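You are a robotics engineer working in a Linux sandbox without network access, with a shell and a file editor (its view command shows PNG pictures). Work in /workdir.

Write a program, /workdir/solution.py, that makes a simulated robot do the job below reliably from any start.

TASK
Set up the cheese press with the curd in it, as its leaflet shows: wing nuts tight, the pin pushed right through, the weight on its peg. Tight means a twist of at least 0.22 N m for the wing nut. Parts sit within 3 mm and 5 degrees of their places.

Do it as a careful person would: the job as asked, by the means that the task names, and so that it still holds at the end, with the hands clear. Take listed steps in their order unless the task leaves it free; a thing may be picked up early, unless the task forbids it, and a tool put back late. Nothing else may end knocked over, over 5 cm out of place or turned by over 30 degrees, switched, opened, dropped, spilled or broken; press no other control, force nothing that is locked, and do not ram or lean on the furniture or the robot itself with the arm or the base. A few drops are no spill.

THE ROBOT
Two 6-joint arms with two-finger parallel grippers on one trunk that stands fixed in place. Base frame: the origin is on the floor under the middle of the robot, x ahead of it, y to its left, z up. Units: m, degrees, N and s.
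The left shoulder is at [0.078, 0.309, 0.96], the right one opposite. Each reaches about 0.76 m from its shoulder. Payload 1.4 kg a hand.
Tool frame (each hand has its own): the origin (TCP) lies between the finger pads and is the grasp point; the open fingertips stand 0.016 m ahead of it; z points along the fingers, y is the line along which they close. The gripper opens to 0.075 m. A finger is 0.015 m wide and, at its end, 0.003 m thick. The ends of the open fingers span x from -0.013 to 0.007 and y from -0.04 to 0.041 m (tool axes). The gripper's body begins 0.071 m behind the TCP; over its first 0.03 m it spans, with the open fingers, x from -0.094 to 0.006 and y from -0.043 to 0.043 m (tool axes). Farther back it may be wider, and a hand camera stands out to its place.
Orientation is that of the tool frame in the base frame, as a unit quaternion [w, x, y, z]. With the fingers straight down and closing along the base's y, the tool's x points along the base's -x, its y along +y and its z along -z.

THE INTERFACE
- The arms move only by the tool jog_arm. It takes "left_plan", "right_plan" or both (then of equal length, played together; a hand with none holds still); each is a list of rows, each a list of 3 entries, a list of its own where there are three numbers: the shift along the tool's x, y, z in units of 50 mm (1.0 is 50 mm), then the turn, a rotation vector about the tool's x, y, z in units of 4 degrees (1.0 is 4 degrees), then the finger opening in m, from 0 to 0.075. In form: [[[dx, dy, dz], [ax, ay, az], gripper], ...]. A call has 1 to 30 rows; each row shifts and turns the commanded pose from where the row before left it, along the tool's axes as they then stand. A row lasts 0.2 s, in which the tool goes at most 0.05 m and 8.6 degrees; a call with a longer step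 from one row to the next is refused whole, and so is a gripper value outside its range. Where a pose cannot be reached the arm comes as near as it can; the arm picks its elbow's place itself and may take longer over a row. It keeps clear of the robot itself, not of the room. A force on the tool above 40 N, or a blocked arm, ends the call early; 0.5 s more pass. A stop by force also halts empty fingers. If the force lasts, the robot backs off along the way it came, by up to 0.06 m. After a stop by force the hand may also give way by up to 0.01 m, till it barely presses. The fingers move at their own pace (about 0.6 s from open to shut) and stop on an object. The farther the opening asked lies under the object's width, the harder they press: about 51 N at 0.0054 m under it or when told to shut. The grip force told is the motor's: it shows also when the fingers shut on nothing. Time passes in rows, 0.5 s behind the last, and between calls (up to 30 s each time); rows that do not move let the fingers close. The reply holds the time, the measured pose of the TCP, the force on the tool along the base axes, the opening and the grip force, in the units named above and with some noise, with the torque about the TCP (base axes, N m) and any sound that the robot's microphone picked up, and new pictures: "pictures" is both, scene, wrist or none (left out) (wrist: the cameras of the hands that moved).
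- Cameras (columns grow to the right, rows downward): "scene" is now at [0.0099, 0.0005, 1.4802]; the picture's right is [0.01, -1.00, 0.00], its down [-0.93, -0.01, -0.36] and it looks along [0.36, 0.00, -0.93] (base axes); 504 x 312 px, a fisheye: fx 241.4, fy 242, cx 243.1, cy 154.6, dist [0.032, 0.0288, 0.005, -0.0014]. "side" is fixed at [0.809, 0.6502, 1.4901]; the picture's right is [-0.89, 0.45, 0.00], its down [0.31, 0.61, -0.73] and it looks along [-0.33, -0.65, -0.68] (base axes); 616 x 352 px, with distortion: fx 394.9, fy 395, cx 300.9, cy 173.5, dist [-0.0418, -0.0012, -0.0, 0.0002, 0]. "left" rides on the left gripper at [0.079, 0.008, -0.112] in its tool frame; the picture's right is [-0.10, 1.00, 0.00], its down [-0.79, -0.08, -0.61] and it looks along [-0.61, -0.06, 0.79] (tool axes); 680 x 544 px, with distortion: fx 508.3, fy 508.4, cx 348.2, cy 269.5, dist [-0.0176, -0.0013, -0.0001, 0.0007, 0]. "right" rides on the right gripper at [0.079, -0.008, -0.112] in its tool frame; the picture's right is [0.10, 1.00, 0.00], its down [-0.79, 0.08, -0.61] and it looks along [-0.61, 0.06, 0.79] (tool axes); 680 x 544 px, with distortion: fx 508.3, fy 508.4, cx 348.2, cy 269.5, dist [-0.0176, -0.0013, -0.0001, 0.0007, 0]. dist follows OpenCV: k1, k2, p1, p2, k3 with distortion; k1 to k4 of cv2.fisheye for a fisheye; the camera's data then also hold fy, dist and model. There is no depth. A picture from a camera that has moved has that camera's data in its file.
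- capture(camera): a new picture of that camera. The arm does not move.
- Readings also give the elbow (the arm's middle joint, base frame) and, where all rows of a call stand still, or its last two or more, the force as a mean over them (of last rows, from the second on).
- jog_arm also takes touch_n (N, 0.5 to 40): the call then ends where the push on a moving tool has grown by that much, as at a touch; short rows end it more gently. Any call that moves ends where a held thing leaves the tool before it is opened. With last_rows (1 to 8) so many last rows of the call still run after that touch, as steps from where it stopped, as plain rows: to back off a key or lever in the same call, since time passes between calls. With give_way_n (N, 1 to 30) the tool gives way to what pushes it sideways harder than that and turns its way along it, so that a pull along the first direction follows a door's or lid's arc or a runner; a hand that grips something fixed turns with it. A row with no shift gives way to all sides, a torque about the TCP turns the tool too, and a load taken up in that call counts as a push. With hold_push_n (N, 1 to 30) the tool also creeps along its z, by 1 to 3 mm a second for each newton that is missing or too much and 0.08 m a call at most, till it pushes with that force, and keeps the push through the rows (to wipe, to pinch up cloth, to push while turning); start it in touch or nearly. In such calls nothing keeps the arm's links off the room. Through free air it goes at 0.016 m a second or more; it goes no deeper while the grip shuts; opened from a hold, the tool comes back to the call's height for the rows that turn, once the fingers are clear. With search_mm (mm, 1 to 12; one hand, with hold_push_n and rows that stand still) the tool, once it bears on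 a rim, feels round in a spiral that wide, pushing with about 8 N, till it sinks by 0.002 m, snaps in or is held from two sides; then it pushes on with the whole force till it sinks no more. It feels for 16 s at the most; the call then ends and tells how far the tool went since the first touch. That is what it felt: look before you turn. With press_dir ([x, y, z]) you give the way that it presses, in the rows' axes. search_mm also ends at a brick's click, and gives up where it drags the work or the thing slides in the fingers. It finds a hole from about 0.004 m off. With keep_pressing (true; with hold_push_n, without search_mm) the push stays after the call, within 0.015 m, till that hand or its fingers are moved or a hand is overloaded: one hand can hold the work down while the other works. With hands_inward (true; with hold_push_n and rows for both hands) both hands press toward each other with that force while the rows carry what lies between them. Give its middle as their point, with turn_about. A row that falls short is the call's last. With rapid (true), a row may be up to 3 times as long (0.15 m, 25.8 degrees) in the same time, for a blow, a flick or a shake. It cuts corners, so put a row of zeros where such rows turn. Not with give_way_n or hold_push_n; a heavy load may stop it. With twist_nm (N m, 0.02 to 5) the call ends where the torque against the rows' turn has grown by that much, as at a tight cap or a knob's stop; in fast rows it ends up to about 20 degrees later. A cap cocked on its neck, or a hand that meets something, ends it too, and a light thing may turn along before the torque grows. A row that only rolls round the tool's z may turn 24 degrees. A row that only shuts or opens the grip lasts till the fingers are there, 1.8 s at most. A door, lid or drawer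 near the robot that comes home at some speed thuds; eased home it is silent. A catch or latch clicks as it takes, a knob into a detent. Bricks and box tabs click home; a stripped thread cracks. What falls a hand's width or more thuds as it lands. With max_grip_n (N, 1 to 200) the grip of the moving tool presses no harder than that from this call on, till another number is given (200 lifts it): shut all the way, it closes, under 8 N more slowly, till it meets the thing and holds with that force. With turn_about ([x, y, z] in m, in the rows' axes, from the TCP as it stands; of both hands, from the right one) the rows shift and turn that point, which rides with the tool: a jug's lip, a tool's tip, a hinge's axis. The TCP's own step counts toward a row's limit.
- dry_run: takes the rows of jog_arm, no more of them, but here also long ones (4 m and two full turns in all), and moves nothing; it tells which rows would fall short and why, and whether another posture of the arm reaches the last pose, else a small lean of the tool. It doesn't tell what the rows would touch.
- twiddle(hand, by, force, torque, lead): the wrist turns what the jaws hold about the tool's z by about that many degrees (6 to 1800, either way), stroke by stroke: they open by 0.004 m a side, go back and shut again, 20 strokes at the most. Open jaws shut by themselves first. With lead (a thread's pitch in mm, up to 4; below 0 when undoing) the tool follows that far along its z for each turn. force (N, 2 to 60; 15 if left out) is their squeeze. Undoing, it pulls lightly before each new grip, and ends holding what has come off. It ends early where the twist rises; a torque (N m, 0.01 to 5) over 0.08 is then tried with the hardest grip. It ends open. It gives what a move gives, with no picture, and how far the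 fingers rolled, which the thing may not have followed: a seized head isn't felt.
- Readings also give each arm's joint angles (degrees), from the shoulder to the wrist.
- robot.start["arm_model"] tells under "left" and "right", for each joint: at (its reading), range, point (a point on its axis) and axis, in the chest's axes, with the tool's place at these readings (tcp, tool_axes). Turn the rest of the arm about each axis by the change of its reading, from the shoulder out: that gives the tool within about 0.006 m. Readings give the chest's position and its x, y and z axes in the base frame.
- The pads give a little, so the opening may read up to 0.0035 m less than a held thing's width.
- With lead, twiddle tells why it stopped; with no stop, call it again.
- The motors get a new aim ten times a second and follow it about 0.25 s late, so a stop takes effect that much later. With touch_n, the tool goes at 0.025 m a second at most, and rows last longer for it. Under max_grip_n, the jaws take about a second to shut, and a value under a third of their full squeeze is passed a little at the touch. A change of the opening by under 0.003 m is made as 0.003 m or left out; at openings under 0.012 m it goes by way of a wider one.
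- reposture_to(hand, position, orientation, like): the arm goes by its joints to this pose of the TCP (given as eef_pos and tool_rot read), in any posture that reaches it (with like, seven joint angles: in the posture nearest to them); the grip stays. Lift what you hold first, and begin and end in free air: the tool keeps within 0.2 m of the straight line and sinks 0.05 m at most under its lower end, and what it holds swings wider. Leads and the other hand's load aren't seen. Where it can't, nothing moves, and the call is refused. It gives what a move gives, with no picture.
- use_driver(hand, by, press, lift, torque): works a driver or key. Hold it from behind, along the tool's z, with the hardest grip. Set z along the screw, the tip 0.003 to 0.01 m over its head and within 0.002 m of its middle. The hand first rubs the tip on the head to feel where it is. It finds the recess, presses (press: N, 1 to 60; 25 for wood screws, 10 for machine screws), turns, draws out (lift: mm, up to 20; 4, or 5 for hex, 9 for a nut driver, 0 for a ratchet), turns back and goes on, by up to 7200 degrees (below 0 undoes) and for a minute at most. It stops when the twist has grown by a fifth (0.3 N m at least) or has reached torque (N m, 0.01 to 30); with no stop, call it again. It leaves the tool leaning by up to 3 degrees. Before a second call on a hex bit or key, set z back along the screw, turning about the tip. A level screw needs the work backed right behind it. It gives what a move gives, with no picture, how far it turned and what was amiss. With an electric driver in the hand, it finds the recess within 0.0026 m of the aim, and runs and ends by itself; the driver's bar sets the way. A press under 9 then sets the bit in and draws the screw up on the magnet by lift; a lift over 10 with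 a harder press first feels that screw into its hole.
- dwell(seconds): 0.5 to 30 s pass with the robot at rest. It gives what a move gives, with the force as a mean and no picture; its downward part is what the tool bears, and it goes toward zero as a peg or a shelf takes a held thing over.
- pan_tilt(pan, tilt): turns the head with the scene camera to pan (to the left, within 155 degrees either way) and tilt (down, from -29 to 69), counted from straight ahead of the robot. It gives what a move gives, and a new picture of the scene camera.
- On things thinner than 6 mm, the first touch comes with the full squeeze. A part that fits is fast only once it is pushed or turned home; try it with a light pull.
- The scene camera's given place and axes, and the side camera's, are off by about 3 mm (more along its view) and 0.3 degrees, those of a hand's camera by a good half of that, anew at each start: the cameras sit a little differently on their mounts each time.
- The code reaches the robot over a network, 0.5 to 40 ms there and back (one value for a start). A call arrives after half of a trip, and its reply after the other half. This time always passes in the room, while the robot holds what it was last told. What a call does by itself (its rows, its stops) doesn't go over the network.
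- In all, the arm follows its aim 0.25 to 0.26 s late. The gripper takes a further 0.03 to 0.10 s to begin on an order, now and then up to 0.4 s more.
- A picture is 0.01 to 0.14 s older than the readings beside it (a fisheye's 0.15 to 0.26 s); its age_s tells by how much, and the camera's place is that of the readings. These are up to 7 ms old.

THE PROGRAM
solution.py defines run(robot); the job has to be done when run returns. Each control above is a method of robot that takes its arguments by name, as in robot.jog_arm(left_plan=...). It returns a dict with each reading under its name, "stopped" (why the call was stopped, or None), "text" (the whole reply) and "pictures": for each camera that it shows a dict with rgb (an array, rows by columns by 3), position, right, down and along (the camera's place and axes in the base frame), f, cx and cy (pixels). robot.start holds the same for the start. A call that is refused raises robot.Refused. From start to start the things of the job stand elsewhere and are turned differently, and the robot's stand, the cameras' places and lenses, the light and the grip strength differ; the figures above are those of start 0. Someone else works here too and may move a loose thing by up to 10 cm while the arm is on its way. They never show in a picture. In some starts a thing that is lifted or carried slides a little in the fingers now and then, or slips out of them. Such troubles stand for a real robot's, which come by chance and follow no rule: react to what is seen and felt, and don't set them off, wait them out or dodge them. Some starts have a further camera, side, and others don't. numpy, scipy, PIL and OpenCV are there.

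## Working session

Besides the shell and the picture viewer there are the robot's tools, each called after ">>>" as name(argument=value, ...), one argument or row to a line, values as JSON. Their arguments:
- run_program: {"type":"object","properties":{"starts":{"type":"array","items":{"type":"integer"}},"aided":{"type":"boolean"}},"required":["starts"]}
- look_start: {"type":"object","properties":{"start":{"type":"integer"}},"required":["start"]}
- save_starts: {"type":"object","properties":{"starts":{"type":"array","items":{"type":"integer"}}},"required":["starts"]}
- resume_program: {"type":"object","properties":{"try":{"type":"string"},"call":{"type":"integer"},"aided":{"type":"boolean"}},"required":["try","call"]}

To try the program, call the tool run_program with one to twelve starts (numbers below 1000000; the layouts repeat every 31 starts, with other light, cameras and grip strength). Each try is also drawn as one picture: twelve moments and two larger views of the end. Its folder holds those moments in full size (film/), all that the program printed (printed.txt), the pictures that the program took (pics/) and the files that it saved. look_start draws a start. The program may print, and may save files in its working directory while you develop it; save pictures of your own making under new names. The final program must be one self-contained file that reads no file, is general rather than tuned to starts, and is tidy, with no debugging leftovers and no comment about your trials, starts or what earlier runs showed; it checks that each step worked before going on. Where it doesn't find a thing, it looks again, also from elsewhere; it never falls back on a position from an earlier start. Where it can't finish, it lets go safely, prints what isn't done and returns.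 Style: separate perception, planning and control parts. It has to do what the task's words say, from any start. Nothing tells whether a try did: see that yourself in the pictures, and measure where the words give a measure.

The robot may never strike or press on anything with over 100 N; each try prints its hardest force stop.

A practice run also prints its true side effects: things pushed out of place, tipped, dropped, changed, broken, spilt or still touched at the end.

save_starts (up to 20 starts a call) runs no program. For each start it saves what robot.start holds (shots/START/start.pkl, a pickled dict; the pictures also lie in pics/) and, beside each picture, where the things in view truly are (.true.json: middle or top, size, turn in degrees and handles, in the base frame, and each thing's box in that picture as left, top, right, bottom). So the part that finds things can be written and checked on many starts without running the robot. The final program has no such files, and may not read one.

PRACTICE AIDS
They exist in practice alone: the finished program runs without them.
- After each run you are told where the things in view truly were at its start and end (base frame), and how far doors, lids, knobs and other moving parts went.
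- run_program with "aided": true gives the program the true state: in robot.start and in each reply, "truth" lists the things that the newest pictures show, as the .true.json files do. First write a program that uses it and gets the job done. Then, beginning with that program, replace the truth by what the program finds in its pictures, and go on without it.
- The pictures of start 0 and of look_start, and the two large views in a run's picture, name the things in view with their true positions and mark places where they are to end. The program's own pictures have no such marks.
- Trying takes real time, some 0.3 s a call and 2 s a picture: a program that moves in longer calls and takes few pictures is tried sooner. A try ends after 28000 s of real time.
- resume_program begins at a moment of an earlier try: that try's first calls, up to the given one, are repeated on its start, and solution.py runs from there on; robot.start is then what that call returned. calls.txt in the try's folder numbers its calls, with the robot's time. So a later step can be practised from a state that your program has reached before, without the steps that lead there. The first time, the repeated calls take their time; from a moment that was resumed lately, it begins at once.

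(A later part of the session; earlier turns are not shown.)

```bash
cd /workdir; W=190 ./lg 051_start86 2197 2300 'stops so far' | head -40; cat src/15_chain.py
```

```text
2197 grip right gap 17.4 force 14.9
2199 v378 catch pin 0.74 moved [0.7 -2.7 0.2]
2205 v379 catch pin 0.66 moved [-0.1 -0.7 0.7]
2210 v380 pin fit 0.58/0.64 lift 69.7/37 aside [-15.9 0. -23.2] tilt 3.2 inhand [-0. 0.5 -1.9][0.6 -0.5 0.2] base [-1.1 -0.6 -0.]
2215 stroke 18 miss [-15.1 -14.8 -24.5]
2215 v381 pin fit 0.55/0.62 lift 60.3/37 aside [-16.9 0. -24.6] tilt 1.7 inhand [0. -0. 0.1][0. -0.1 -0.] base [-1.4 -0.5 0.]
2221 stroke 14 miss [-10. -11.7 -16.8]
2221 v382 pin fit 0.60/0.60 lift 53.9/37 aside [-12.1 0. -16.6] tilt 1.1 inhand [0.2 -0.1 -0.1][0.1 -0.1 -0.1] base [-1.2 -0.2 0.]
2227 stroke 14 miss [-6.5 -8.1 -12.]
2227 v383 pin fit 0.56/0.64 lift 51.2/37 aside [-7.7 0. -12.4] tilt 0.8 inhand [0.3 -0. 0.1][-0.1 -0. -0.1] base [-1.4 -0.4 0.]
2233 stroke 14 miss [-4.4 -6.1 -8.]
2233 v384 pin fit 0.53/0.65 lift 49.1/37 aside [-5.7 0. -7.9] tilt 0.4 inhand [0.3 -0. -0.][-0.2 -0. -0.1] base [-1.2 -0.5 0.1]
2239 stroke 14 miss [-2.3 -3. -4.4]
2239 v385 pin fit 0.49/0.63 lift 46.6/37 aside [-3. 0. -4.] tilt 0.6 inhand [0.4 -0. 0.1][-0.2 -0.4 -0.] base [-1.1 -0.2 -0.]
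2245 stroke 0 miss [-1.4 -7.3 -4.8]
2245 v386 pin fit 0.53/0.65 lift 37.3/37 aside [-2.2 0. -4.9] tilt 1.3 inhand [0.4 -0.1 -0.][-0.1 -0.2 -0.1] base [-1.4 -0.1 0.]
2254 stroke 18 miss [-1.3 -1. -2.4]
2254 v387 pin fit 0.53/0.60 lift 48.5/37 aside [-0.6 0. -1.9] tilt 0.3 inhand [0.3 -0. 0.1][-0.2 -0.1 -0.2] base [-1.2 -0.2 -0.]
2260 stroke 14 miss [-0.9 -0.6 -0.9]
2260 v388 pin fit 0.53/0.62 lift 44.5/37 aside [0.1 0. -0.5] tilt 0.5 inhand [0.3 -0. 0.1][0. -0.2 -0.3] base [-1.1 -0.6 -0.]
2266 stroke 0 miss [1.6 -6.4 -1.8]
2266 v389 pin fit 0.51/0.62 lift 37.1/37 aside [1.7 0. -0.9] tilt 1.0 inhand [0.4 -0.1 0.][-0.1 -0.3 -0.2] base [-1.3 -0.1 0.]
2278 v390 pin fit 0.54/0.62 lift 18.5/37 aside [-15. 0. -1.2] tilt 4.5 inhand [0. 0. 0.1][0. -0.5 -0.4] base [-0.9 0.1 0.]
2282 v391 pin fit 0.52/0.62 lift 18.7/37 aside [-15.1 0. -1.] tilt 4.6 inhand [0.1 -0. 0.1][0.3 -0.5 -0.5] base [-1.5 -0.2 0.1]
2291 stroke 18 miss [-0.2 -0.4 0.1]
2291 v392 pin fit 0.53/0.65 lift 48.8/37 aside [0.5 0. 0.2] tilt 0.7 inhand [0.2 0. 0.1][-0. -0.5 -0.4] base [-1.6 -0.3 0.1]
2297 stroke 14 miss [-0.3 -0.8 -0.8]
2297 v393 pin fit 0.54/0.64 lift 44.8/37 aside [0.6 0. 0.2] tilt 0.5 inhand [0.2 0. 0.1][-0. -0.5 -0.3] base [-1.3 -0.3 0.]

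class Chain:
    """Kinematics of one arm: a swivel, three parallel joints, a sideways joint and a roll.

    stand tells how the whole arm is displaced from where the robot reckons it to be.
    """

    JOINTS = [0, 1, 3, 4, 5, 6]

    def __init__(self, start, hand, stand=pose_of):
        self.stand = stand
        model, chest = start["arm_model"][hand], np.array(start["chest position"])
        self.rest = np.array(model["at"])[self.JOINTS] * DEG
        self.limits = np.array(model["range"])[self.JOINTS] * DEG
        self.points = np.array(model["point"])[self.JOINTS] + chest
        self.axes = unit(np.array(model["axis"])[self.JOINTS])
        self.rest_pose = pose_of(Rotation.from_matrix(np.array(model["tool_axes"]).T).as_matrix(), model["tcp"] + chest)
        self.foot = self.points[0]
        wrist = self.points[4] + self.axes[4] * ((self.points[5] - self.points[4]) @ self.axes[4])
        self.wrist_in_tool = carry(inverse(self.rest_pose), wrist)
        self.outward = np.cross(self.axes[1], Z)
        self.bends = np.array([self.flat(p, self.outward) for p in (*self.points[1:4], wrist)])

    def flat(self, point, outward):
        """A point of the arm's plane as a complex number: outward + i * up."""
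        return np.sum((point - self.foot) * outward, axis=-1) + 1j * point[..., 2]

    def links(self, joints):
        """How each link has moved from its rest pose."""
        moves = turn(self.axes * (joints - self.rest)[..., None], self.points)
        moves[..., 0, :, :] = self.stand() @ moves[..., 0, :, :]
        for i in range(1, 6):
            moves[..., i, :, :] = moves[..., i - 1, :, :] @ moves[..., i, :, :]
        return moves

    def tool(self, joints):
        return self.links(joints)[..., 5, :, :] @ self.rest_pose

    def screws(self, joints):
        """Columns of the tool's twist (shift at the origin, turn) for each joint."""
        links = self.links(joints)
        axes, points = (links[:, :3, :3] @ self.axes[..., None])[..., 0], carry(links, self.points[:, None])[:, 0]
        return np.hstack([np.cross(points, axes), axes]).T

    def solve(self, poses):
        """Joint angles for tool poses, elbow up; NaN where out of reach. Limits are not applied."""
        def signed(a, b, axis):
            return np.arctan2(np.sum(np.cross(a, b) * axis, axis=-1), np.sum(a * b, axis=-1))

        poses = inverse(self.stand()) @ poses
        wrist = carry(poses, self.wrist_in_tool)
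        outward = unit((wrist - self.foot) * [1, 1, 0])
        swivel = signed(self.outward, outward, self.axes[0])
        left = rotation(-swivel[..., None] * self.axes[0]) @ poses[..., :3, :3] @ self.rest_pose[:3, :3].T
        roll_axis, pitch_axis, side_axis = left @ self.axes[5], self.axes[3], self.axes[4]
        side = angle_between(roll_axis, pitch_axis) - angle_between(self.axes[5], pitch_axis)
        side = side * np.sign(np.cross(pitch_axis, self.axes[5]) @ side_axis)
        sideways = rotation(side[..., None] * side_axis)
        pitch = signed(np.cross(pitch_axis, sideways @ self.axes[5]), np.cross(pitch_axis, roll_axis), pitch_axis)
        rolled = np.swapaxes(rotation(pitch[..., None] * pitch_axis) @ sideways, -1, -2) @ left
        roll = signed(side_axis, rolled @ side_axis, self.axes[5])
        upper, fore, last = np.diff(self.bends)
        span = self.flat(wrist, outward) - last * np.exp(-1j * pitch) - self.bends[0]
        cosine = (abs(upper) ** 2 + abs(span) ** 2 - abs(fore) ** 2) / (2 * abs(upper) * abs(span))
        elbow = abs(upper) * np.exp(1j * (np.angle(span) + np.arccos(np.clip(cosine, -1, 1))))
        first, second = np.angle(upper / elbow), np.angle(fore / (span - elbow))
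        joints = self.rest + np.stack([swivel, first, second - first, pitch - second, side, roll], axis=-1)
        joints = (joints + np.pi) % (2 * np.pi) - np.pi
        return np.where((np.abs(cosine) < 1)[..., None], joints, np.nan)

    def balls(self, joints):
        """Centres and radii of balls that cover the forearm and the wrist."""
        elbow, pitch = self.points[2:4]
        wrist = carry(self.rest_pose, self.wrist_in_tool)
        cover = [(2, elbow + (pitch - elbow) * t, 0.045) for t in np.linspace(0, 1, 6)]
        motor = self.axes[4] * np.sign(self.axes[4] @ self.outward)
        cover += [(3, wrist + motor * 0.06, 0.045), (3, (wrist + pitch) / 2 + motor * 0.04, 0.04)]
        links = self.links(joints)
        centres = [carry(links[..., link, :, :], centre) for link, centre, _ in cover]
        return np.stack(centres, axis=-2), np.array([radius for _, _, radius in cover])

    def knots(self, joints):
        """The same with balls that cover the hand and its camera."""
        centres, radii = self.balls(joints)
        on_hand = carry(self.tool(joints), HAND_BALLS[:, :3])
        return np.concatenate([centres, on_hand], axis=-2), np.r_[radii, HAND_BALLS[:, 3]]

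    def apart(self, joints, other, other_joints):
        """The gap to another arm, by posture of this arm and of that one."""
        (own, radii), (others, other_radii) = self.knots(joints), other.knots(other_joints)
        gaps = cdist(own.reshape(-1, 3), others.reshape(-1, 3)).reshape(own.shape[:2] + others.shape[:2])
        return np.min(gaps - radii[:, None, None] - other_radii, axis=(1, 3))

    def spare(self, joints):
        """The least angle left to a joint's end; the elbow stays bent."""
        room = np.minimum(joints - self.limits[:, 0], self.limits[:, 1] - joints).min(axis=-1)
        return np.nan_to_num(np.minimum(room, joints[..., 2] - 24 * DEG), nan=-np.pi)
```

```bash
cd /workdir; awk '$2>=2190 && $2<=2222' runs/051_start86/calls.txt | cut -c1-220 | head -20; cat dev/hv.py | head -40; python - <<'E'
import re,glob
for d in sorted(glob.glob('/workdir/runs/051_*')):
    last=None;out=[]
    for l in open(d+'/log.txt'):
        if 'CK' in l: ck=l.split()[3]; first=True
        m=re.search(r'stroke (\d+) miss \[(.*?)\]',l)
        if m and int(m[1])>0:
            v=sum(float(x)**2 for x in m[2].split())**.5
            if v>9 and last!=ck: out.append(f'{ck}@{l.split()[0]}:{v:.0f}'); last=ck
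    print(d[-2:],out)
E
```

```text
1206 2192.3 s jog_arm
1207 2192.3 s capture
1208 2194.8 s jog_arm
1209 2194.8 s capture
1210 2197.0 s jog_arm
1211 2199.1 s jog_arm
1212 2199.1 s capture
1213 2205.3 s jog_arm
1214 2205.3 s capture
1215 2207.5 s jog_arm
1216 2209.9 s jog_arm
1217 2209.9 s capture
1218 2210.0 s capture
1219 2214.9 s jog_arm
1220 2214.9 s capture
1221 2215.0 s capture
1222 2220.9 s jog_arm
1223 2220.9 s capture
1224 2220.9 s capture
"""viewer of logged fits:  hv.py RUN n[:half_mm] ...   (n = v-number; 'w' for half -> whole picture)"""
import sys; sys.path.insert(0,'/workdir/dev')
from hlib import *
import hlib, viz
def rundir(r): return sorted(glob.glob(f'/workdir/runs/{r}*'))[-1]
def get(r,n): return undump(f'{rundir(r)}/v{int(n):03d}.pkl')
if __name__=='__main__':
    ims=[]; size=int(os.environ.get('S',400))
    for a in sys.argv[1:]:
        if '_start' in a: run=a; continue
        n,_,half=a.partition(':'); sc,views,free,seen,_r=get(run,n); t=free[-1]
        for v in views:
            c=t.middle(v.postures)
            if os.environ.get('AT'): c=carry(t.pose(v.postures),np.array(eval(os.environ['AT']))*MM)
            ims.append(viz.overlay(v,seen or sc.things,sc.things,None if half=='w' else c,float(half)*MM if half not in('','w') else t.shape.reach*1.4+0.01,size,label=f'{n} {v.camera.parent}',dots=not os.environ.get('RAW'),hand=bool(os.environ.get('HAND'))))
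    viz.sheet(ims,min(len(ims),int(os.environ.get('N',4))))
62 ['12nut@1538:10', '16lever@2390:12']
64 ['9pillar@631:15', '15plunger@2182:13', '16lever@2441:24', '17pin@3232:19']
67 []
72 ['12nut@1860:11', '14nut@2451:11', '16lever@2881:13']
75 []
79 ['12nut@1232:16', '13nut@1366:11', '15plunger@2178:9']
84 ['3reach@233:10', '4dish@311:12']
85 ['13nut@1805:13', '16lever@2321:17']
86 ['12nut@1220:13', '15plunger@2066:21', '16lever@2215:32', '17pin@2508:19']
87 ['7follower@508:10', '14nut@2180:13']
```

```bash
cd /workdir; export OMP_NUM_THREADS=1 OPENBLAS_NUM_THREADS=1; cat > tmp/f1.py <<'E'
import sys; sys.path.insert(0,'/workdir/dev')
from hlib import *
np.set_printoptions(precision=2)
for p in sorted(glob.glob(f'/workdir/runs/{sys.argv[1]}/ck_*.pkl'), key=lambda p: float(p.split('ck_')[1].split('_')[0])):
    job,label,_=undump(p)
    if int(''.join(c for c in label if c.isdigit()))<int(sys.argv[2]): continue
    for h,a in job.rig.arms.items():
        if h[0] in sys.argv[3]: print(label,h[0],'droop',a.friction.value[:,0]/DEG,'lead',a.friction.value[:,1]/DEG,'cmd-read',(a.command-a.posture.read)/DEG)
E
python tmp/f1.py 051_start86 9 r; grep NOTE runs/051_start86/log.txt | grep -v 'torque' | cut -c1-200 | head
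```

```text
9pillar r droop [ 0.1  -0.05  0.11 -0.25 -0.    0.01] lead [0.47 0.89 0.99 1.04 0.9  0.83] cmd-read [ 0.35  0.93 -0.79 -1.14 -0.75  0.82]
10bridge r droop [ 0.16 -0.7   0.21 -0.46  0.34  0.05] lead [0.46 1.24 1.15 1.05 0.97 0.93] cmd-read [-0.29 -1.92 -0.53  0.37 -1.07 -0.56]
11nut r droop [ 0.32 -0.34  0.33 -0.52 -0.01  0.18] lead [0.46 1.35 0.85 0.88 0.98 0.97] cmd-read [ 0.82  0.5   0.9  -1.32  0.41  1.03]
12nut r droop [ 0.16  0.07 -0.26  0.03 -0.02  0.1 ] lead [0.41 1.41 0.89 0.76 0.87 0.87] cmd-read [-0.31 -1.32  1.04  0.73 -0.82 -0.57]
13nut r droop [ 0.88 -2.21  0.84  0.06 -0.25  0.72] lead [0.44 1.53 0.5  1.02 1.03 0.8 ] cmd-read [ 0.98 -3.69  2.    0.79 -0.13  0.82]
14nut r droop [ 0.6  -1.7   0.73 -0.13 -0.43  0.63] lead [0.66 1.54 0.82 1.38 1.11 1.01] cmd-read [-0.04 -0.99  1.99  1.41 -1.4  -0.44]
15plunger r droop [ 0.79 -2.05  1.17 -0.51 -0.89  1.09] lead [0.71 1.5  0.7  1.49 1.24 0.88] cmd-read [ 1.86 -1.24  2.43 -2.93 -3.7   1.69]
16lever r droop [ 1.83 -1.53  2.7   0.54 -1.72  1.98] lead [ 0.72  1.34 -0.1   1.29  1.3   1.44] cmd-read [ 3.02 -1.95 -0.55  1.33 -0.51  4.02]
17pin r droop [ 2.28 -1.65 -1.38  2.07 -1.67  2.44] lead [0.44 1.23 1.5  1.09 1.42 1.17] cmd-read [ 2.47 -2.46 -3.58  3.79 -0.27  3.33]
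18weight r droop [ 1.8  -1.16  1.16  2.61 -0.59  2.28] lead [ 0.3   1.29  2.15 -0.85  1.42 -0.8 ] cmd-read [ 2.25 -3.66  1.61  2.8  -0.23  2.36]
19clear r droop [ 1.26 -1.16  1.16  2.6  -0.59  2.28] lead [ 0.68  1.29  2.15 -0.85  1.42 -0.8 ] cmd-read [ 0.04 -1.81  2.91  2.37 -1.16 -0.37]
```

```bash
cd /workdir; grep -vE 'jog_arm$|capture$|dwell$' runs/051_start86/calls.txt | head -20; grep -E 'NOTE|!!|wind True|CK 1[1-4]' runs/051_start86/log.txt | cut -c1-260 | head -30; for s in 62 64 72 85 87 79 75; do echo $s; python tmp/f1.py 051_start$s 11 lr | grep -E '^(11|12|14|16)' | cut -c1-56 | paste - - ; done
```

```text
3 5.6 s pan_tilt
621 1156.5 s reposture_to
625 1161.8 s reposture_to
1058 1961.2 s reposture_to
1062 1967.1 s reposture_to
764 == CK 11nut call 460 cpu 187
1153   NOTE jog_arm stopped in row 7 (left hand): the torque grew by the amount asked [0.02, 0.09, 0.06]
1156     wind True read 0.14 q6 -90.5
1158   NOTE jog_arm stopped in row 6 (left hand): the torque grew by the amount asked [-0.01, 0.11, 0.14]
1162     wind True read 0.1 q6 -90.7
1167 == CK 12nut call 630 cpu 256
1220 !! While fitting the nut: the right arm does not reach <insert>enter>stroke>reaching>.
1350 == CK 13nut call 736 cpu 295
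1955   NOTE jog_arm stopped in row 14 (left hand): the torque grew by the amount asked [-0.11, -0.17, 0.04]
1961     wind True read 0.08 q6 22.3
1963   NOTE jog_arm stopped in row 9 (left hand): the torque grew by the amount asked [0.08, -0.28, 0.03]
1967     wind True read 0.03 q6 19.4
1972 == CK 14nut call 1067 cpu 417
62
11nut l droop [-0.07 -0.55  0.27 -0.41 -0.04 -0.22] lead	11nut r droop [-0.21 -0.2  -0.41 -0.    0.08 -0.2 ] lead
12nut l droop [-0.19 -0.37  0.16 -0.64  0.17 -0.15] lead	12nut r droop [ 0.03 -0.03 -1.06  0.91  0.02 -0.15] lead
14nut l droop [-0.22 -0.02  0.05 -0.28 -0.04 -0.04] lead	14nut r droop [ 0.04 -0.62  0.14 -0.11 -0.08 -0.18] lead
16lever l droop [-0.39 -0.32  0.26  0.66  0.41  0.79] le	16lever r droop [-0.05 -0.14 -0.13  0.13 -0.11 -0.1 ] le
64
11nut l droop [ 0.06 -0.39  0.27 -0.64 -0.06  0.25] lead	11nut r droop [ 0.05 -0.48 -0.32  0.34 -0.03 -0.16] lead
12nut l droop [ 0.09 -0.62  0.55 -0.27  0.04  0.33] lead	12nut r droop [ 0.18  0.   -0.85  0.65 -0.05 -0.18] lead
14nut l droop [-0.24 -0.22  0.36 -0.14  0.04 -0.12] lead	14nut r droop [ 0.89 -1.45  0.57  0.49 -0.18  0.3 ] lead
16lever l droop [ 0.09 -0.31 -0.32  0.35  0.08  0.07] le	16lever r droop [ 1.99 -2.15  2.78 -0.17 -1.28  0.83] le
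72
11nut l droop [-0.15  0.92 -0.42 -0.71 -0.05 -0.06] lead	11nut r droop [-0.27 -0.67 -0.55  0.54  0.13 -0.15] lead
12nut l droop [-0.55  0.66 -0.44 -0.04 -0.04 -0.18] lead	12nut r droop [-0.12 -0.25 -0.04  0.6  -0.11 -0.37] lead
14nut l droop [-0.29  0.14 -0.24 -0.16 -0.08 -0.15] lead	14nut r droop [ 0.34 -1.96  0.46  1.3  -0.93  0.27] lead
16lever l droop [-0.27 -1.2  -0.09  0.91  0.8  -1.01] le	16lever r droop [-0.08  0.05 -0.75  0.35 -0.08  0.04] le
85
11nut l droop [-0.09  0.08  0.19 -0.44  0.07 -0.09] lead	11nut r droop [ 0.21 -0.06 -1.15  0.34  0.07  0.04] lead
12nut l droop [-0.03  0.04  0.18 -0.4   0.14 -0.13] lead	12nut r droop [ 0.31  0.25 -2.04  0.92 -0.2  -1.84] lead
14nut l droop [ 1.13 -1.52  0.76  0.23 -0.15  0.18] lead	14nut r droop [ 0.08  0.24 -1.24  1.06  0.06 -0.17] lead
16lever l droop [ 0.43 -2.27  1.3   0.69  0.35  0.68] le	16lever r droop [ 0.08 -0.59  0.74 -0.55 -0.    0.14] le
87
11nut l droop [ 0.09  0.44 -0.39 -0.39  0.04  0.29] lead	11nut r droop [-0.17 -0.17 -0.98  0.56 -0.33 -0.17] lead
12nut l droop [ 0.14  0.44 -0.39 -0.3   0.05  0.18] lead	12nut r droop [-0.03 -0.06 -0.25 -0.1   0.05  0.06] lead
14nut l droop [ 0.18 -0.44 -0.34 -0.05 -0.18 -0.16] lead	14nut r droop [ 0.07 -0.61  0.27 -0.15 -0.13 -0.25] lead
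16lever l droop [-0.64 -0.11 -2.9   1.36 -1.29  0.35] le	16lever r droop [-0.08 -0.42 -0.26  0.1   0.04 -0.24] le
79
11nut l droop [-0.19 -0.37 -0.06 -0.01 -0.24 -0.2 ] lead	11nut r droop [ 0.05 -0.59 -0.41  0.4  -0.06 -0.16] lead
12nut l droop [ 0.09 -0.33 -0.1   0.26  0.26  0.27] lead	12nut r droop [ 0.01 -0.33 -0.52  0.4  -0.06 -0.11] lead
14nut l droop [-0.    0.07 -0.07 -0.2  -0.03  0.05] lead	14nut r droop [-0.37  0.18 -3.82  1.29 -0.39  0.58] lead
16lever l droop [-0.05 -0.87  0.25  0.28  0.04  1.  ] le	16lever r droop [-0.02 -0.17 -0.64 -0.2   0.01 -0.19] le
75
11nut l droop [ 0.1  -0.01 -0.32 -0.09 -0.24  0.03] lead	11nut r droop [ 0.33 -0.52 -0.24  0.1   0.13  0.27] lead
12nut l droop [ 0.49 -0.24 -0.67  0.71  0.05  0.37] lead	12nut r droop [ 0.13 -0.81  0.12 -0.   -0.05  0.27] lead
14nut l droop [-0.41 -0.09  0.32  0.92 -0.33  0.82] lead	14nut r droop [ 0.22 -0.11  0.12 -0.3   0.27  0.05] lead
16lever l droop [ 0.24 -0.24 -0.4   0.25  0.12  0.22] le	16lever r droop [ 0.87 -2.17  1.22 -0.79  0.47 -0.24] le
```

```bash
cd /workdir; export OMP_NUM_THREADS=1 OPENBLAS_NUM_THREADS=1; W=120 ./lg 051_start86 1167 1300 'stops so far|catch' | head -24; cat > tmp/f2.py <<'E'
import sys; sys.path.insert(0,'/workdir/dev')
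from hlib import *
for n in sys.argv[3:]:
    sc,views,free,seen,_=undump(f'/workdir/runs/{sys.argv[1]}/v{int(n):03d}.pkl')
    p=views[-1].postures[sys.argv[2]]; print(n,p.read/DEG,'spare %.1f'%(p.limb.chain.spare(p.read)/DEG), p.pose()[:3,3]/MM)
print(p.limb.chain.limits.T/DEG, p.limb.offsets.value/DEG)
E
```

```text
1167 == CK 12nut call 630 cpu 256
1180 v182 nut fit 0.64/0.63 moved [-0. 0.1 0.]
1180 inspect nut True at [484.5 -354. 758.9] yaw -93.7 tilt 0.0
1180 plan nut right pinch 5 cost 8.1 tilt 30
1190 stroke 28 miss [5.8 -4.1 1.6]
1193 stroke 28 miss [-1.4 -1.1 -0.2]
1196 stroke 0 miss [-2.3 0.3 -0.]
1200 stroke 28 miss [0.8 -0.9 -1.4]
1203 stroke 0 miss [-0. 0.9 0.8]
1203 reach True miss [-0.1 -0.3 -0.2]
1205 grip right gap 16.3 force 20.9
1216 v191 nut fit 0.49/0.59 lift 17.1/12 aside [-7.7 -6.4 0.] tilt 1.9 inhand [-1.1 0.5 -0.1][-0.2 0.9 1.] base [1.6 1. 
1220 stroke 12 miss [-5.3 -5.5 -11.]
1220 v192 nut fit 0.52/0.57 lift 12.5/12 aside [-4.8 -4.3 0.] tilt 6.1 inhand [0.6 0.6 -0.5][0.5 -7.1 0.7] base [1.3 0.9
1220 !! While fitting the nut: the right arm does not reach <insert>enter>stroke>reaching>.
1236 v194 base fit 0.79/0.82 moved [0.7 -0.3 0.]
1236 inspect base True at [395.5 92. 817.6] yaw 10.5 tilt 0.2
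1243 stroke 16 miss [3.6 -2.7 5.1]
1243 v195 nut fit 0.61 moved [0.5 -1.5 -0.1]
1245 stroke 0 miss [2.5 -0.2 2.4]
1270 v196 nut fit 0.63/0.70/0.70 moved [0.1 0.1 0.]
1270 inspect nut True at [548.3 -82.6 748.9] yaw -164.7 tilt 0.0
1270 plan nut right pinch 5 cost 7.1 tilt 30
1278 stroke 28 miss [1.9 -2.7 1.6]
```

```bash
cd /workdir; export OMP_NUM_THREADS=1 OPENBLAS_NUM_THREADS=1; python tmp/f2.py 051_start86 right 188 189 190 191 192 194; for x in "64 14nut 2182" "85 13nut 1805" "75 15plunger 99999"; do set -- $x; a=$(grep "CK $2" runs/051_start$1/log.txt | cut -d' ' -f1); echo == $1; done; python tmp/f1.py 051_start64 12 r | cut -c1-60;  python tmp/f1.py 051_start85 12 l | cut -c1-60; python tmp/f1.py 051_start75 14 r | cut -c1-60
```

```text
188 [ -0.1  48.9  84.7  49.8 120.8  92. ] spare 26.0 [ 483.7 -347.4  770.2]
189 [  0.2  45.1  81.6  57.7 120.8  91.9] spare 26.1 [ 482.3 -344.2  809.4]
190 [45.7 47.8 50.  54.1 90.3  2.8] spare 26.0 [433.4  93.8 932.8]
191 [45.  47.9 52.7 52.  90.8  2.7] spare 28.7 [435.7  89.2 919. ]
192 [46.1 50.6 48.6 54.6 93.3  1.1] spare 24.6 [436.7  92.2 914. ]
194 [-20.8   3.2  97.1  77.4  90.5   0.5] spare 10.6 [ 293.4 -393.7  996.3]
[[-148.  -88.    2.  -88.    2. -118.]
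 [ 173.  118.  175.   88.  178.  118.]] [-0.1 -0.1  0.5 -3.1  0.2  1.1]
== 64
== 85
== 75
12nut r droop [ 0.18  0.   -0.85  0.65 -0.05 -0.18] lead [0.
13nut r droop [ 1.26 -1.77  0.03  0.68 -0.21  0.56] lead [0.
14nut r droop [ 0.89 -1.45  0.57  0.49 -0.18  0.3 ] lead [0.
15plunger r droop [ 1.04 -1.45  0.93  0.7  -0.64  0.68] lead
16lever r droop [ 1.99 -2.15  2.78 -0.17 -1.28  0.83] lead [
17pin r droop [ 2.19 -2.02 -0.81  2.69 -0.12  1.89] lead [0.
18weight r droop [ 0.48 -2.58  2.52  0.52 -1.    0.99] lead 
19clear r droop [ 0.34 -2.49  2.33  0.96 -1.22  0.53] lead [
12nut l droop [-0.03  0.04  0.18 -0.4   0.14 -0.13] lead [0.
13nut l droop [-0.03 -0.45  0.22 -0.16  0.14 -0.13] lead [0.
14nut l droop [ 1.13 -1.52  0.76  0.23 -0.15  0.18] lead [0.
15plunger l droop [ 0.59 -2.13  1.42  0.39 -0.09  0.67] lead
16lever l droop [ 0.43 -2.27  1.3   0.69  0.35  0.68] lead [
17pin l droop [ 0.8  -1.62  0.11  1.41  0.31  1.13] lead [0.
18weight l droop [ 0.5  -1.67  0.24  1.1   0.22  0.89] lead 
19clear l droop [ 0.22 -1.95  0.56  1.16  0.18  0.59] lead [
14nut r droop [ 0.22 -0.11  0.12 -0.3   0.27  0.05] lead [0.
15plunger r droop [ 0.25 -0.11  0.26 -0.    0.02 -0.2 ] lead
16lever r droop [ 0.87 -2.17  1.22 -0.79  0.47 -0.24] lead [
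```

```bash
cd /workdir; W=100 ./lg 051_start85 1740 1850 'stops so far|catch|reach|nut fit|stroke 0' | head -30; a=$(grep "CK 12" runs/051_start64/log.txt | cut -d' ' -f1); b=$(grep "CK 13" runs/051_start64/log.txt | cut -d' ' -f1);  W=100 ./lg 051_start64 $a $b 'stops so far' | head -24
```

```text
1743 screw False angle 93 gap 1.61
1743 turn right pinch 1 cost 3.0 tilt 30 angle 90
1750 stroke 28 miss [0.8 0.5 -0.5]
1757 grip right gap 35.9 force 15.5
1763 wind False read 0.05 q6 79.9
1768 screw False angle 90 gap 0.96
1768 turn right pinch 2 cost 5.0 tilt 15 angle 92
1775 stroke 28 miss [0.2 -0.6 0.9]
1783 grip right gap 16.1 force 15.9
1789 wind False read 0.11 q6 78.3
1794 screw False angle 92 gap 0.83
1794 turn left pinch 2 cost 9.4 tilt 45 angle 50
1805 stroke 28 miss [9.5 6.8 -4.7]
1811 stroke 28 miss [0.6 1.6 -0.3]
1821 stroke 28 miss [0.7 -1. 0.6]
1829 grip left gap 16.1 force 15.9
1834 wind False read 0.14 q6 -53.2
1838 screw False angle 50 gap 0.61
1838 turn right pinch 2 cost 5.0 tilt 15 angle 132
1201 == CK 12nut call 642 cpu 264
1214 v187 nut fit 0.72/0.69 moved [-0. 0. 0.]
1214 inspect nut True at [444.5 -376. 759.] yaw 172.5 tilt 0.0
1214 plan nut right pinch 5 cost 6.9 tilt 30
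1219 v188 catch nut 0.66 moved [-0.2 0.1 0.4]
1222 stroke 28 miss [4.6 -2.7 -3.1]
1222 v189 catch nut 0.64 moved [-0. -0.1 0.2]
1225 stroke 28 miss [-2.1 0.1 -1.4]
1225 v190 catch nut 0.65 moved [-0.2 -0. 0.1]
1228 stroke 0 miss [-0.8 -0.7 -0.3]
1228 v191 catch nut 0.64 moved [-0.5 -0.1 0.3]
1228 reach True miss [0.5 -0.6 0.4]
1230 grip right gap 16.0 force 21.0
1232 v192 catch nut 0.64 moved [0.2 0.3 -1.1]
1236 v193 catch nut 0.66 moved [-0.8 -0.8 0.5]
1240 v194 nut fit 0.58/0.65 lift 24.9/12 aside [-2.4 2.4 0.] tilt 0.1 inhand [0.5 0.3 0.6][-0.2 1.3 
1243 stroke 12 miss [4.5 -5.9 -4.4]
1243 v195 nut fit 0.59/0.70 lift 18.6/12 aside [5.6 -7.2 0.] tilt 1.1 inhand [0.5 0.1 1.1][-1.3 -0.6
1246 stroke 8 miss [-0.8 -0.4 -0.3]
1246 v196 nut fit 0.59/0.65 lift 18.1/12 aside [0.6 0.8 0.] tilt 1.4 inhand [0.2 0.1 1.7][-1. -0.9 1
1250 stroke 8 miss [0.1 -0.6 -2.5]
1250 v197 nut fit 0.53/0.63 lift 16.7/12 aside [-0.4 -1.2 0.] tilt 1.5 inhand [0.3 0. 1.5][-1.3 -0.8
1253 stroke 8 miss [-0.3 -0.8 0.7]
1253 v198 nut fit 0.50/0.63 lift 19.1/12 aside [0.5 -0.1 0.] tilt 1.8 inhand [0. 0. 1.9][-1.1 -0.9 0
```

```bash
cd /workdir; for s in 79 75; do echo "== $s"; a=$(grep 'CK 16' runs/051_start$s/log.txt | cut -d' ' -f1); ./pl 051_start$s $a $((a+700)) | sed -E 's/\(v[0-9]+ pin [0-9.]+ 0mm\) //g' | cut -c1-1500; done; S=300 N=6 python dev/hv.py 051_start85 396:45 397:45 399:45 413:45 415:45 417:45
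```

```text
== 79
[2258 == CK 16lever call 1158 cpu 534] [2270 v386 pin fit 0.67/0.60 moved [-0.1 -0.2 0. ]] [2270 inspect pin True at [ 293.1 -317.1 758.1] yaw -178.5 tilt 90.0] [2270 plan pin right pinch 2 cost 9.8 tilt 0] [2285 reach True miss [-0.5 0.7 1.2]] [2288 grip right gap 17.7 force 15.8] (v391 pin 0.74 2mm) (v392 pin 0.66 3mm) v393:50.7/1.5/0 v394:47.8/1.4/1 v395:43.6/0.4/1 v396:35.0/0.5/0 v397:29.6/1.1/1 v398:27.8/0.1/2 [2349 level left pinch 0 cost 3.1 with gap 3.1] [2363 reach True miss [ 0.9 -0.1 -1.2]] [2367 grip left gap 6.8 force 36.6] [2367 v403 lever fit 0.68 moved [-0.9 0.2 0.8]] v404:27.4/0.3/0 v405:23.1/0.2/1 v406:23.3/0.6/1 v407:23.4/0.6/1 v408:20.2/0.3/1 v409:15.9/0.8/1 v410:12.1/0.7/1 v411:7.9/0.3/1 v412:3.8/0.9/1 (v413 pin 0.25 2mm) v414:3.8/4.4/1 [2517 level left pinch 0 cost 3.1 with gap 5.1] [2531 reach True miss [-0.7 1.3 -1.7]] [2534 grip left gap 6.5 force 39.1] [2534 v419 lever fit 0.71 moved [-0.3 -0.3 -0.8]] v421:3.3/5.1/1 v423:3.6/5.2/1 v425:3.2/4.8/1 [2593 level left pinch 0 cost 3.0 with gap 5.4] [2607 reach True miss [-1.2 0.8 -2. ]] [2611 grip left gap 6.5 force 42.5] [2611 v430 lever fit 0.66 moved [-0.1 -0.2 -0.9]] v432:3.5/4.9/0 v434:2.6/4.8/1 v436:2.4/5.0/1 [2663 level left pinch 0 cost 3.0 with gap 5.6] (v442 lever 0.76 3mm) [2701 reach True miss [ 2.1 -0.3 -2.3]] [2704 grip left gap 6.8 force 29.9] [2704 v447 lever fit 0.72 moved [0. 0.3 0.7]] (v448 pin 0.32 1mm) v449:3.1/5.3/0 v451:3.2/4.7/0 (v452 pin 0.28 1mm) v453:2.3/5.9/0 [2757 !! While fitt
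== 75
[2340 == CK 16lever call 1257 cpu 491] [2357 inspect pin False at [ 357.7 -232.6 758.1] yaw 118.6 tilt 90.0] [2365 v376 pin fit 0.65/0.12 moved [0. 0. 0.]] [2365 inspect pin True at [ 453.3 -247.3 758.1] yaw 113.8 tilt 90.0] [2365 plan pin right pinch 2 cost 8.2 tilt 15] [2379 reach True miss [ 0.7 0.6 -1.3]] [2381 grip right gap 17.3 force 15.1] (v381 pin 0.67 3mm) (v382 pin 0.65 3mm) v383:55.6/1.8/0 v384:48.9/0.6/2 v385:43.1/1.3/1 v386:44.2/0.5/1 v387:36.2/0.9/1 v389:32.1/1.0/1 v391:29.4/0.3/1 [2456 level left pinch 9 cost 1.6 with gap 1.6] [2467 reach True miss [-1.3 -0.5 0.1]] [2471 grip left gap 7.0 force 7.6] [2471 v395 lever fit 0.71 moved [-0.1 -0.4 0. ]] (v397 pin 0.40 4mm) v398:27.3/0.4/2 v400:27.1/0.4/2 v402:26.4/0.2/1 v404:26.1/0.7/1 v406:23.5/1.0/1 v408:21.4/0.7/2 v410:19.4/0.4/0 v412:18.2/0.8/1 v414:15.5/0.2/1 v416:13.9/0.5/1 v418:11.5/0.2/1 v420:9.2/1.6/1 v422:6.6/1.9/1 (v423 pin 0.35 1mm) v424:5.3/2.2/1 v426:4.1/2.0/0 [2738 NOTE jog_arm stopped in row 14 (right hand): the held thing left the tool] [2752 !! While fitting the pin: a move was stopped: stopped in row 14 (right hand): the hel] (v427 pin 0.06 1mm) [2770 v428 base fit 0.74/0.71 moved [-0.1 -0.6 0. ]] [2770 inspect base True at [407.3 41. 817.5] yaw 23.8 tilt 0.0] [2819 review weight [ 327 -303 764] 0.75, holder [391 179 758] 0.90] [2876 review weight [ 328 -303 764] 0.75, holder [391 179 758] 0.90] [2931 review weight [ 328 -303 764] 0.70, holder [391 179 758] 0.90] [2931 !! While fitting the pin: th
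```

View /workdir/tmp/a.png

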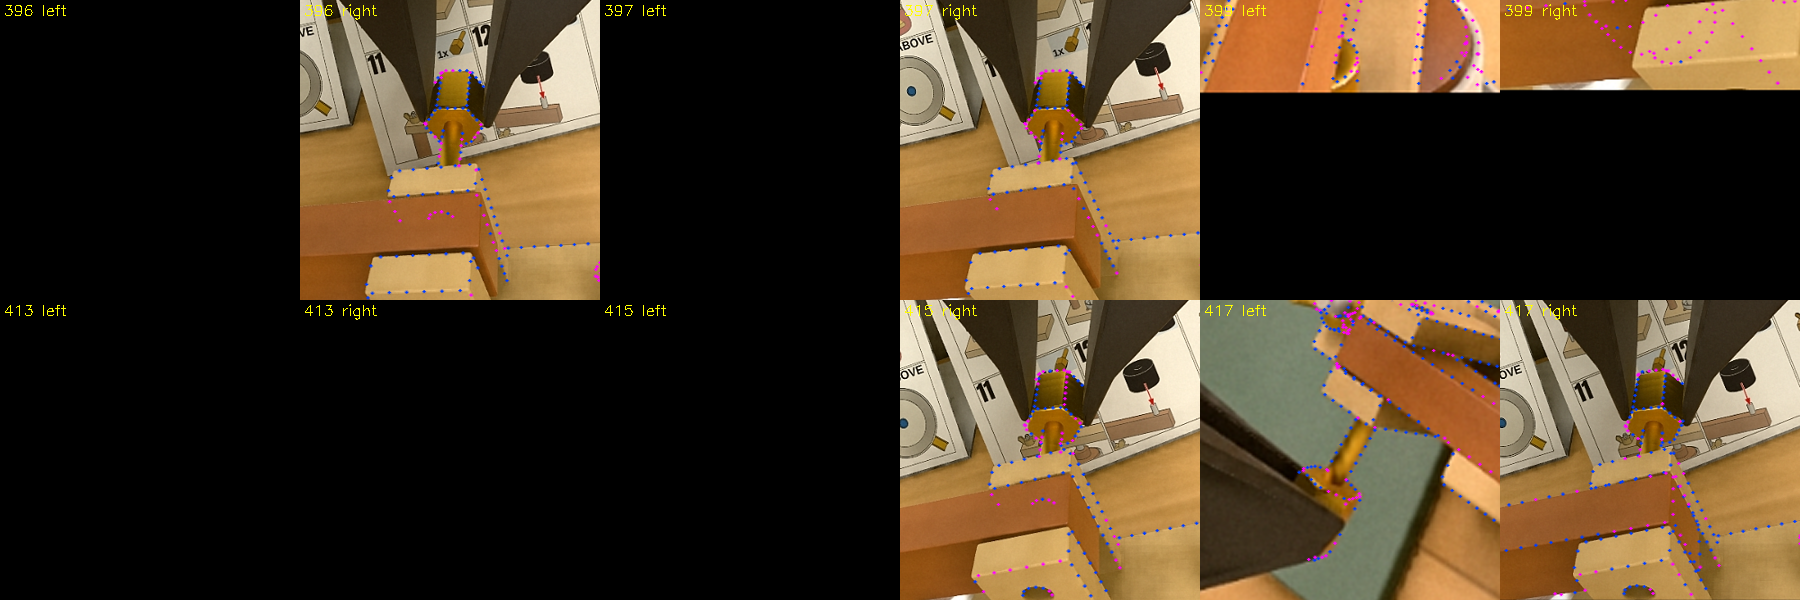

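```bash
cd /workdir; export OMP_NUM_THREADS=1 OPENBLAS_NUM_THREADS=1; cat runs/051_start62/printed.txt | head -3; cat > tmp/c1.py <<'E'
import sys,re; sys.path.insert(0,'/workdir/dev')
from hlib import *
args=[]
for d in sorted(glob.glob('/workdir/runs/05[01]_*')):
    L=open(d+'/log.txt').read().split('\n')
    i=next((i for i,l in enumerate(L) if 'confirm curd' in l),None)
    if i is None: continue
    m=[l for l in L[:i] if 'lift' in l][-1]; n=int(re.search(r'v(\d+)',m)[1])
    try:
        sc,views,free,seen,_=undump(f'{d}/v{n:03d}.pkl')
    except Exception as e: print(d,e); continue
    c=free[-1]; tool=views[-1].postures[c.parent].pose(); mould,=sc.all('mould'); base,=sc.all('base')
    R=(inverse(base.pose())@tool)[:3,:3]
    held=R.T@(inverse(base.pose())[:3,:3]@(carry(c.pose(views[-1].postures),[0,0,.032])-mould.middle()))
    # later views: follower presented
    k=next((l for l in L[i:] if 'follower fit' in l and 'lift' in l),None)
    if not k: continue
    n2=int(re.search(r'v(\d+)',k)[1]); sc2,v2,*_=undump(f'{d}/v{n2:03d}.pkl'); c2,=sc2.all('curd'); c2.assume(c2.local(),spread_of([3,3,.5],.5),c2.parent)
    f=sc2.catch(c2,v2,sc2.press()); off=inverse(sc2.all('base')[0].pose())[:3,:3]@(c2.middle()-c2.parent.middle()); off[2]=0
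    g=[l for l in L[:i] if 'grip' in l][-1]
    print(d[-11:],c.parent,' '.join(g.split()[3:]),'gap now %.1f'%(views[-1].postures[c.parent].gap/MM),re.search(r'lift \S+',m)[0],re.search(r'tilt \S+',m)[0],'tooltilt %.0f'%(angle_between(tool[:3,2],-Z)/DEG),'held',held[:2]/MM,'end',(R.T@off)[:2]/MM,'%.1f'%(norm(off)/MM),'fit %.2f'%f,n,n2)
E
python tmp/c1.py
```

```text
END 19 of 19 mishaps 0Traceback (most recent call last):
  File "/workdir/tmp/c1.py", line 5, in <module>
    L=open(d+'/log.txt').read().split('\n')
      ~~~~^^^^^^^^^^^^^^
FileNotFoundError: [Errno 2] No such file or directory: '/workdir/runs/050_start31/log.txt'
```

```bash
cd /workdir; export OMP_NUM_THREADS=1 OPENBLAS_NUM_THREADS=1; sed -i 's#05\[01\]_\*#051_*#' tmp/c1.py; python tmp/c1.py
```

```text
051_start62 left gap 47.7 force 3.9 gap now 47.5 lift 28.6/49 tilt 2.6 tooltilt 33 held [-18.8  -1.7] end [-0.9 -2.6] 2.9 fit 0.66 43 52
051_start64 left gap 47.2 force 4.7 gap now 47.2 lift 26.2/49 tilt 0.6 tooltilt 2 held [-0.3 -0.7] end [-0.5  1.3] 1.4 fit 0.56 42 50
051_start72 left gap 47.7 force 3.2 gap now 47.7 lift 27.7/49 tilt 2.2 tooltilt 33 held [-18.   -0.1] end [ 1.5 -1. ] 2.1 fit 0.59 65 73
051_start75 left gap 47.4 force 4.4 gap now 47.4 lift 29.0/49 tilt 1.7 tooltilt 18 held [-11.1  -1.3] end [-2.5 -0.4] 2.6 fit 0.56 46 54
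051_start79 left gap 47.3 force 3.3 gap now 47.3 lift 29.6/49 tilt 1.3 tooltilt 19 held [-12.1  -0.8] end [-1.5 -1.3] 2.1 fit 0.57 39 47
051_start85 right gap 47.6 force 3.3 gap now 47.6 lift 30.3/49 tilt 0.5 tooltilt 33 held [-22.1   0.1] end [-1.4  0.7] 1.8 fit 0.59 49 56
051_start86 left gap 45.5 force 5.7 gap now 45.5 lift 26.2/49 tilt 0.4 tooltilt 2 held [-1.8  0.4] end [-2.4 -0.4] 2.5 fit 0.66 38 45
051_start87 left gap 45.9 force 5.5 gap now 45.7 lift 30.1/49 tilt 3.1 tooltilt 33 held [-20.2   0.3] end [-3.9  7.2] 8.5 fit 0.58 48 57
```

```bash
cd /workdir; sed -n 1,150p src/24_search.py; sed -n 138,160p src/50_space.py
```

```text
def climb(score, spread, rng, rounds=7, count=80):
    """The best step near nought, by drawing steps from a cloud that follows the better ones."""
    mean, cloud = np.zeros(len(spread)), np.diag(np.square(spread))
    for _ in range(rounds):
        steps = mean + rng.normal(size=(count, len(mean))) @ np.linalg.cholesky(cloud).T
        steps[0] = mean
        best = steps[np.argsort(-score(steps, mean))[:count // 8]]
        cloud, mean = 0.35 * cloud + 0.65 * (best - mean).T @ (best - mean) / len(best), best.mean(axis=0)
    return mean


def at_most(rows, count):
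    """Every so many of the rows, and for how many each stands."""
    picked = np.linspace(0, len(rows) - 1, min(count, len(rows))).astype(int)
    return rows[picked], len(rows) / max(len(picked), 1)


def likeness(stuff):
    """How much each label speaks for a stuff."""
    akin = {"pale": {"brass": 0.2, "wood": -0.5}, "brass": {"pale": 0, "dark": 0, "red": -0.3},
            "red": {"dark": -0.2}, "grey": {"dark": -0.2}, "green": {"dark": 0}}.get(stuff, {})
    return np.float32([1 if other == stuff else akin.get(other, -0.8) for other in TINTS] + [0, 0])


class Sheet:
    """What is not yet explained in a view: its pixels' stuffs and the run of its edges."""

    def __init__(self, view, wood, floor=None):
        self.view, self.labels = view, view.labels(wood)
        if floor is not None:
            inside = np.zeros(self.labels.shape, np.uint8)
            inside.ravel()[view.lens.index(carry(inverse(view.pose()), floor))] = 1
            inside[[0, -1]] = inside[:, [0, -1]] = 0
            self.labels[cv2.morphologyEx(inside, cv2.MORPH_CLOSE, np.ones((25, 25), np.uint8)) == 0] = UNKNOWN
        slopes = view.slopes.astype(np.float32)
        runs = slopes[..., 1:] / (slopes[..., :1] + 0.03 ** 2) * (self.labels != UNKNOWN)[..., None]
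        self.runs = (127 * cv2.GaussianBlur(runs, (0, 0), 1.3)).astype(np.int8)

    def explain(self, thing):
        """Blots a thing out; what may lie on a flat one is kept."""
        covered = self.view.covered([(thing.shape, thing.pose(self.view.postures))], 2)
        if thing.kind in FLAT:
            shares = np.bincount(self.labels[covered], minlength=UNKNOWN + 1)
            covered &= ((shares > 0.12 * shares[:UNKNOWN].sum()) | (likeness(thing.shape.stuff) >= 0))[self.labels]
        self.runs[covered], self.labels[covered] = 0, UNKNOWN

    def colour_score(self, shape, poses, count=100):
        """Pixels for and against the shape's stuff under it, for poses in the camera's axes; and their sum."""
        eye = inverse(poses[0])[:3, 3]
        shown = np.sum((eye - shape.tinted[:, 0]) * shape.tinted[:, 1], axis=1) > 0
        if shape.shiny:
            shown &= spin(self.view.pose() @ poses[0], shape.tinted[:, 1])[:, 2] > 0.2
        skin, share = at_most(shape.tinted[shown], count)
        points = carry(poses, skin[:, 0])
        areas = np.maximum(-np.sum(points * spin(poses, skin[:, 1]), axis=-1), 0) / np.maximum(points[..., 2], 0.05) ** 3
        areas *= share * (1.5 * shape.step * self.view.lens.focal[0]) ** 2
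        labels = self.labels.ravel()[self.view.lens.index(points)]
        return np.sum(areas * likeness(shape.stuff)[labels], axis=1), np.sum(areas[0] * (labels[0] != UNKNOWN))

    def scores(self, shape, poses, count=120):
        """The same with its edges as well; its stuff just outside of its rim speaks against it."""
        line, lens = Outline(shape, np.eye(4), inverse(poses[0])[:3, 3]), self.view.lens
        rows, share = at_most(np.c_[line.points, line.tangents, line.out, line.trust], count)
        along = np.subtract(*lens.project(carry(poses[0], np.array([rows[:, :3] + rows[:, 3:6] * shape.step,
                                                                    rows[:, :3]])))) @ [1, 1j]
        weights = 6 * share * rows[:, 9] * np.abs(along)
        across = -np.exp(2j * np.angle(along))
        index = lens.index(carry(poses, rows[:, :3]))
        runs, known = self.runs.reshape(-1, 2)[index], self.labels.ravel()[index] != UNKNOWN
        fits = ((runs[..., 0] * across.real + runs[..., 1] * across.imag) / 127 - 0.1) * known
        colour, area = self.colour_score(shape, poses)
        outside = (rows[:, :3] + 0.005 * rows[:, 6:9])[norm(rows[:, 6:9]) > 0]
        eye = np.broadcast_to(inverse(poses[0])[:3, 3], outside.shape)
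        outside = outside[~shape.crossed(eye, 2 * (outside - eye), 0.003)]
        spilt = self.labels.ravel()[lens.index(carry(poses, outside))] == STUFFS.index(shape.stuff)
        colour = colour - 0.7 * area * spilt.sum(axis=1) / (len(outside) + 1)
        for point, stuff in shape.marks:
            spots = self.labels.ravel()[lens.index(carry(poses, point + grid(*[both(1.5 * MM)] * 2, [0])))]
            colour += area / len(shape.marks) * np.mean((spots == STUFFS.index(stuff)) - 0.3 * (spots < UNKNOWN), 1)
        return colour + fits @ weights, area + 0.5 * weights @ known[0]


FREE, LEVEL = spread_of(4, 8), spread_of([5, 5, 0.05], [0.02, 0.02, 5])
LOCATED = spread_of([3, 3, 1.2], [1.5, 1.5, 4])


class Search:
    """Finds things on the table by their colours and edges in a set of views."""

    CELL = 0.006
    LEVELS = np.array([0.005, 0.014, 0.023, 0.031, 0.041, 0.054, 0.075])

    def __init__(self, scene, sheets, cells):
        self.scene, self.sheets = scene, sheets
        self.low, self.cells = cells.min(axis=0) - 0.16, cells
        self.size = tuple(np.round((cells.max(axis=0) + 0.16 - self.low) / self.CELL).astype(int) + 1)
        self.ground = scene.ground(cells)
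        voxels = np.dstack([np.repeat(cells[:, None], len(self.LEVELS), 1), self.ground[:, None] + self.LEVELS])
        self.pixels = [s.view.lens.index(carry(inverse(s.view.pose()), voxels)) for s in sheets]

    def slots(self, places):
        return tuple(np.moveaxis(np.round((places - self.low) / self.CELL).astype(int), -1, 0))

    def evidence(self, stuff):
        """For each cell and level, how well the views agree that this stuff is there."""
        labels = np.array([sheet.labels.ravel()[pixels] for sheet, pixels in zip(self.sheets, self.pixels)])
        volume = np.zeros(self.size + (len(self.LEVELS),), np.float32)
        volume[self.slots(self.cells)] = likeness(stuff)[labels].sum(axis=0) / (np.sum(labels != UNKNOWN, axis=0) + 1)
        return volume

    def guesses(self, kind):
        """Resting poses that fill the evidence and leave little of it round them; some for each rest."""
        shape, poses = SHAPES[kind], []
        volume = self.evidence(shape.stuff)
        strength = cv2.blur(volume.max(axis=2), (2, 2))[self.slots(self.cells)]
        seeds = np.argsort(-strength)[:2500]
        seeds = seeds[strength[seeds] >= min(0.3 * strength.max(), strength.max())]
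        for number, down in enumerate(RESTS[kind]):
            rest, found = resting(kind, down), []
            patterns = [(np.maximum(volume, -0.2), *self.pattern(shape, rest))]
            if kind == "base":
                studs = np.c_[STUDS * MM, np.full(4, 0.031)]
                patterns.append((cv2.dilate(self.evidence("red"), np.ones((2, 2))), studs, np.full(4, 0.25)))
            upright = kind in ROUND and not down[0]
            for yaw in [0] if upright else spaced(0, 2 * np.pi, min(0.5, 0.008 / shape.reach + 0.02)):
                scores = sum(self.gather(filled, seeds, spin(turn(Z * yaw), probes)) @ weights
                             for filled, probes, weights in patterns)
                found += [(scores[i], seeds[i], yaw) for i in np.argsort(-scores)[:60 if upright else 8]]
            kept = []
            for _, cell, yaw in sorted(found, reverse=True)[:400]:
                pose = shift([*self.cells[cell], self.ground[cell]]) @ turn(Z * yaw) @ rest
                near = [other for other in kept if norm(carry(other, shape.middle) - carry(pose, shape.middle)) < 0.025]
                if len(kept) < (3 if number else 6) and len(near) < 2 and all(unlike(kind, pose, o) for o in near):
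                    kept.append(pose)
            poses += kept
        return poses

    def pattern(self, shape, rest):
        """Places inside a resting shape and round it, and how much the evidence at each counts."""
        span = spaced(*both(shape.reach + 0.008), max(0.004, shape.reach / 12))
        probes = grid(span, span, self.LEVELS)
        local = carry(inverse(rest), probes)
        gaps = np.min([s.distance(local) for s in shape.solids if s.stuff == shape.stuff], axis=0)
        if shape.shiny:
            gaps[shape.distance(carry(inverse(rest), probes + 0.014 * Z)) < 0] = 1
        inner, outer = (at_most(probes[pick], 60)[0]
                        for pick in (gaps < MM, (shape.distance(local) > 0.005) & (gaps < 0.012)))
        return np.vstack([inner, outer]), np.repeat([1 / len(inner), -0.6 / len(outer)], [len(inner), len(outer)])
    pixels = lens.project(local)
    mask = lens.covered([(shape, inverse(limb.camera.local()) @ pose)
                         for shape, pose in hand_bodies(np.eye(4), WIDE_OPEN)], 12)
    shown = lens.shows(pixels, 25) & (sample(mask, pixels, cv2.INTER_NEAREST) == 0)
    return shown * np.minimum(1, (0.33 / norm(local)) ** 2), unit(cameras[:, None, :3, 3] - points)


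def survey_postures(space, lens, cells, start, count, rng):
    """Postures whose pictures together show the cells, from more than one side."""
    targets = cells[rng.integers(len(cells), size=4000)]
    joints = aimed_postures(space.limb, targets, rng.uniform(0.3, 0.48, len(targets)), rng)[:500]
    joints = joints[space.room(joints, hand_probes(WIDE_OPEN)) > 0.025]
    quality, ways = sight(space.limb, lens, joints, cells)
    quality = quality * np.clip(1.5 * ways[..., 2], 0, 1)
    chosen, want = [], np.ones(quality.shape)
    for _ in range(count):
        best = np.argmax(np.sum(quality * want, axis=1))
        alike = np.exp(-(angle_between(ways, ways[best]) / (20 * DEG)) ** 2)
        want *= 1 - np.sqrt(quality[best]) * (0.6 + 0.35 * alike)
        chosen.append(joints[best])
    ordered = [start]
    while chosen:
        ordered.append(chosen.pop(int(np.argmin(effort(ordered[-1], np.array(chosen))))))
```

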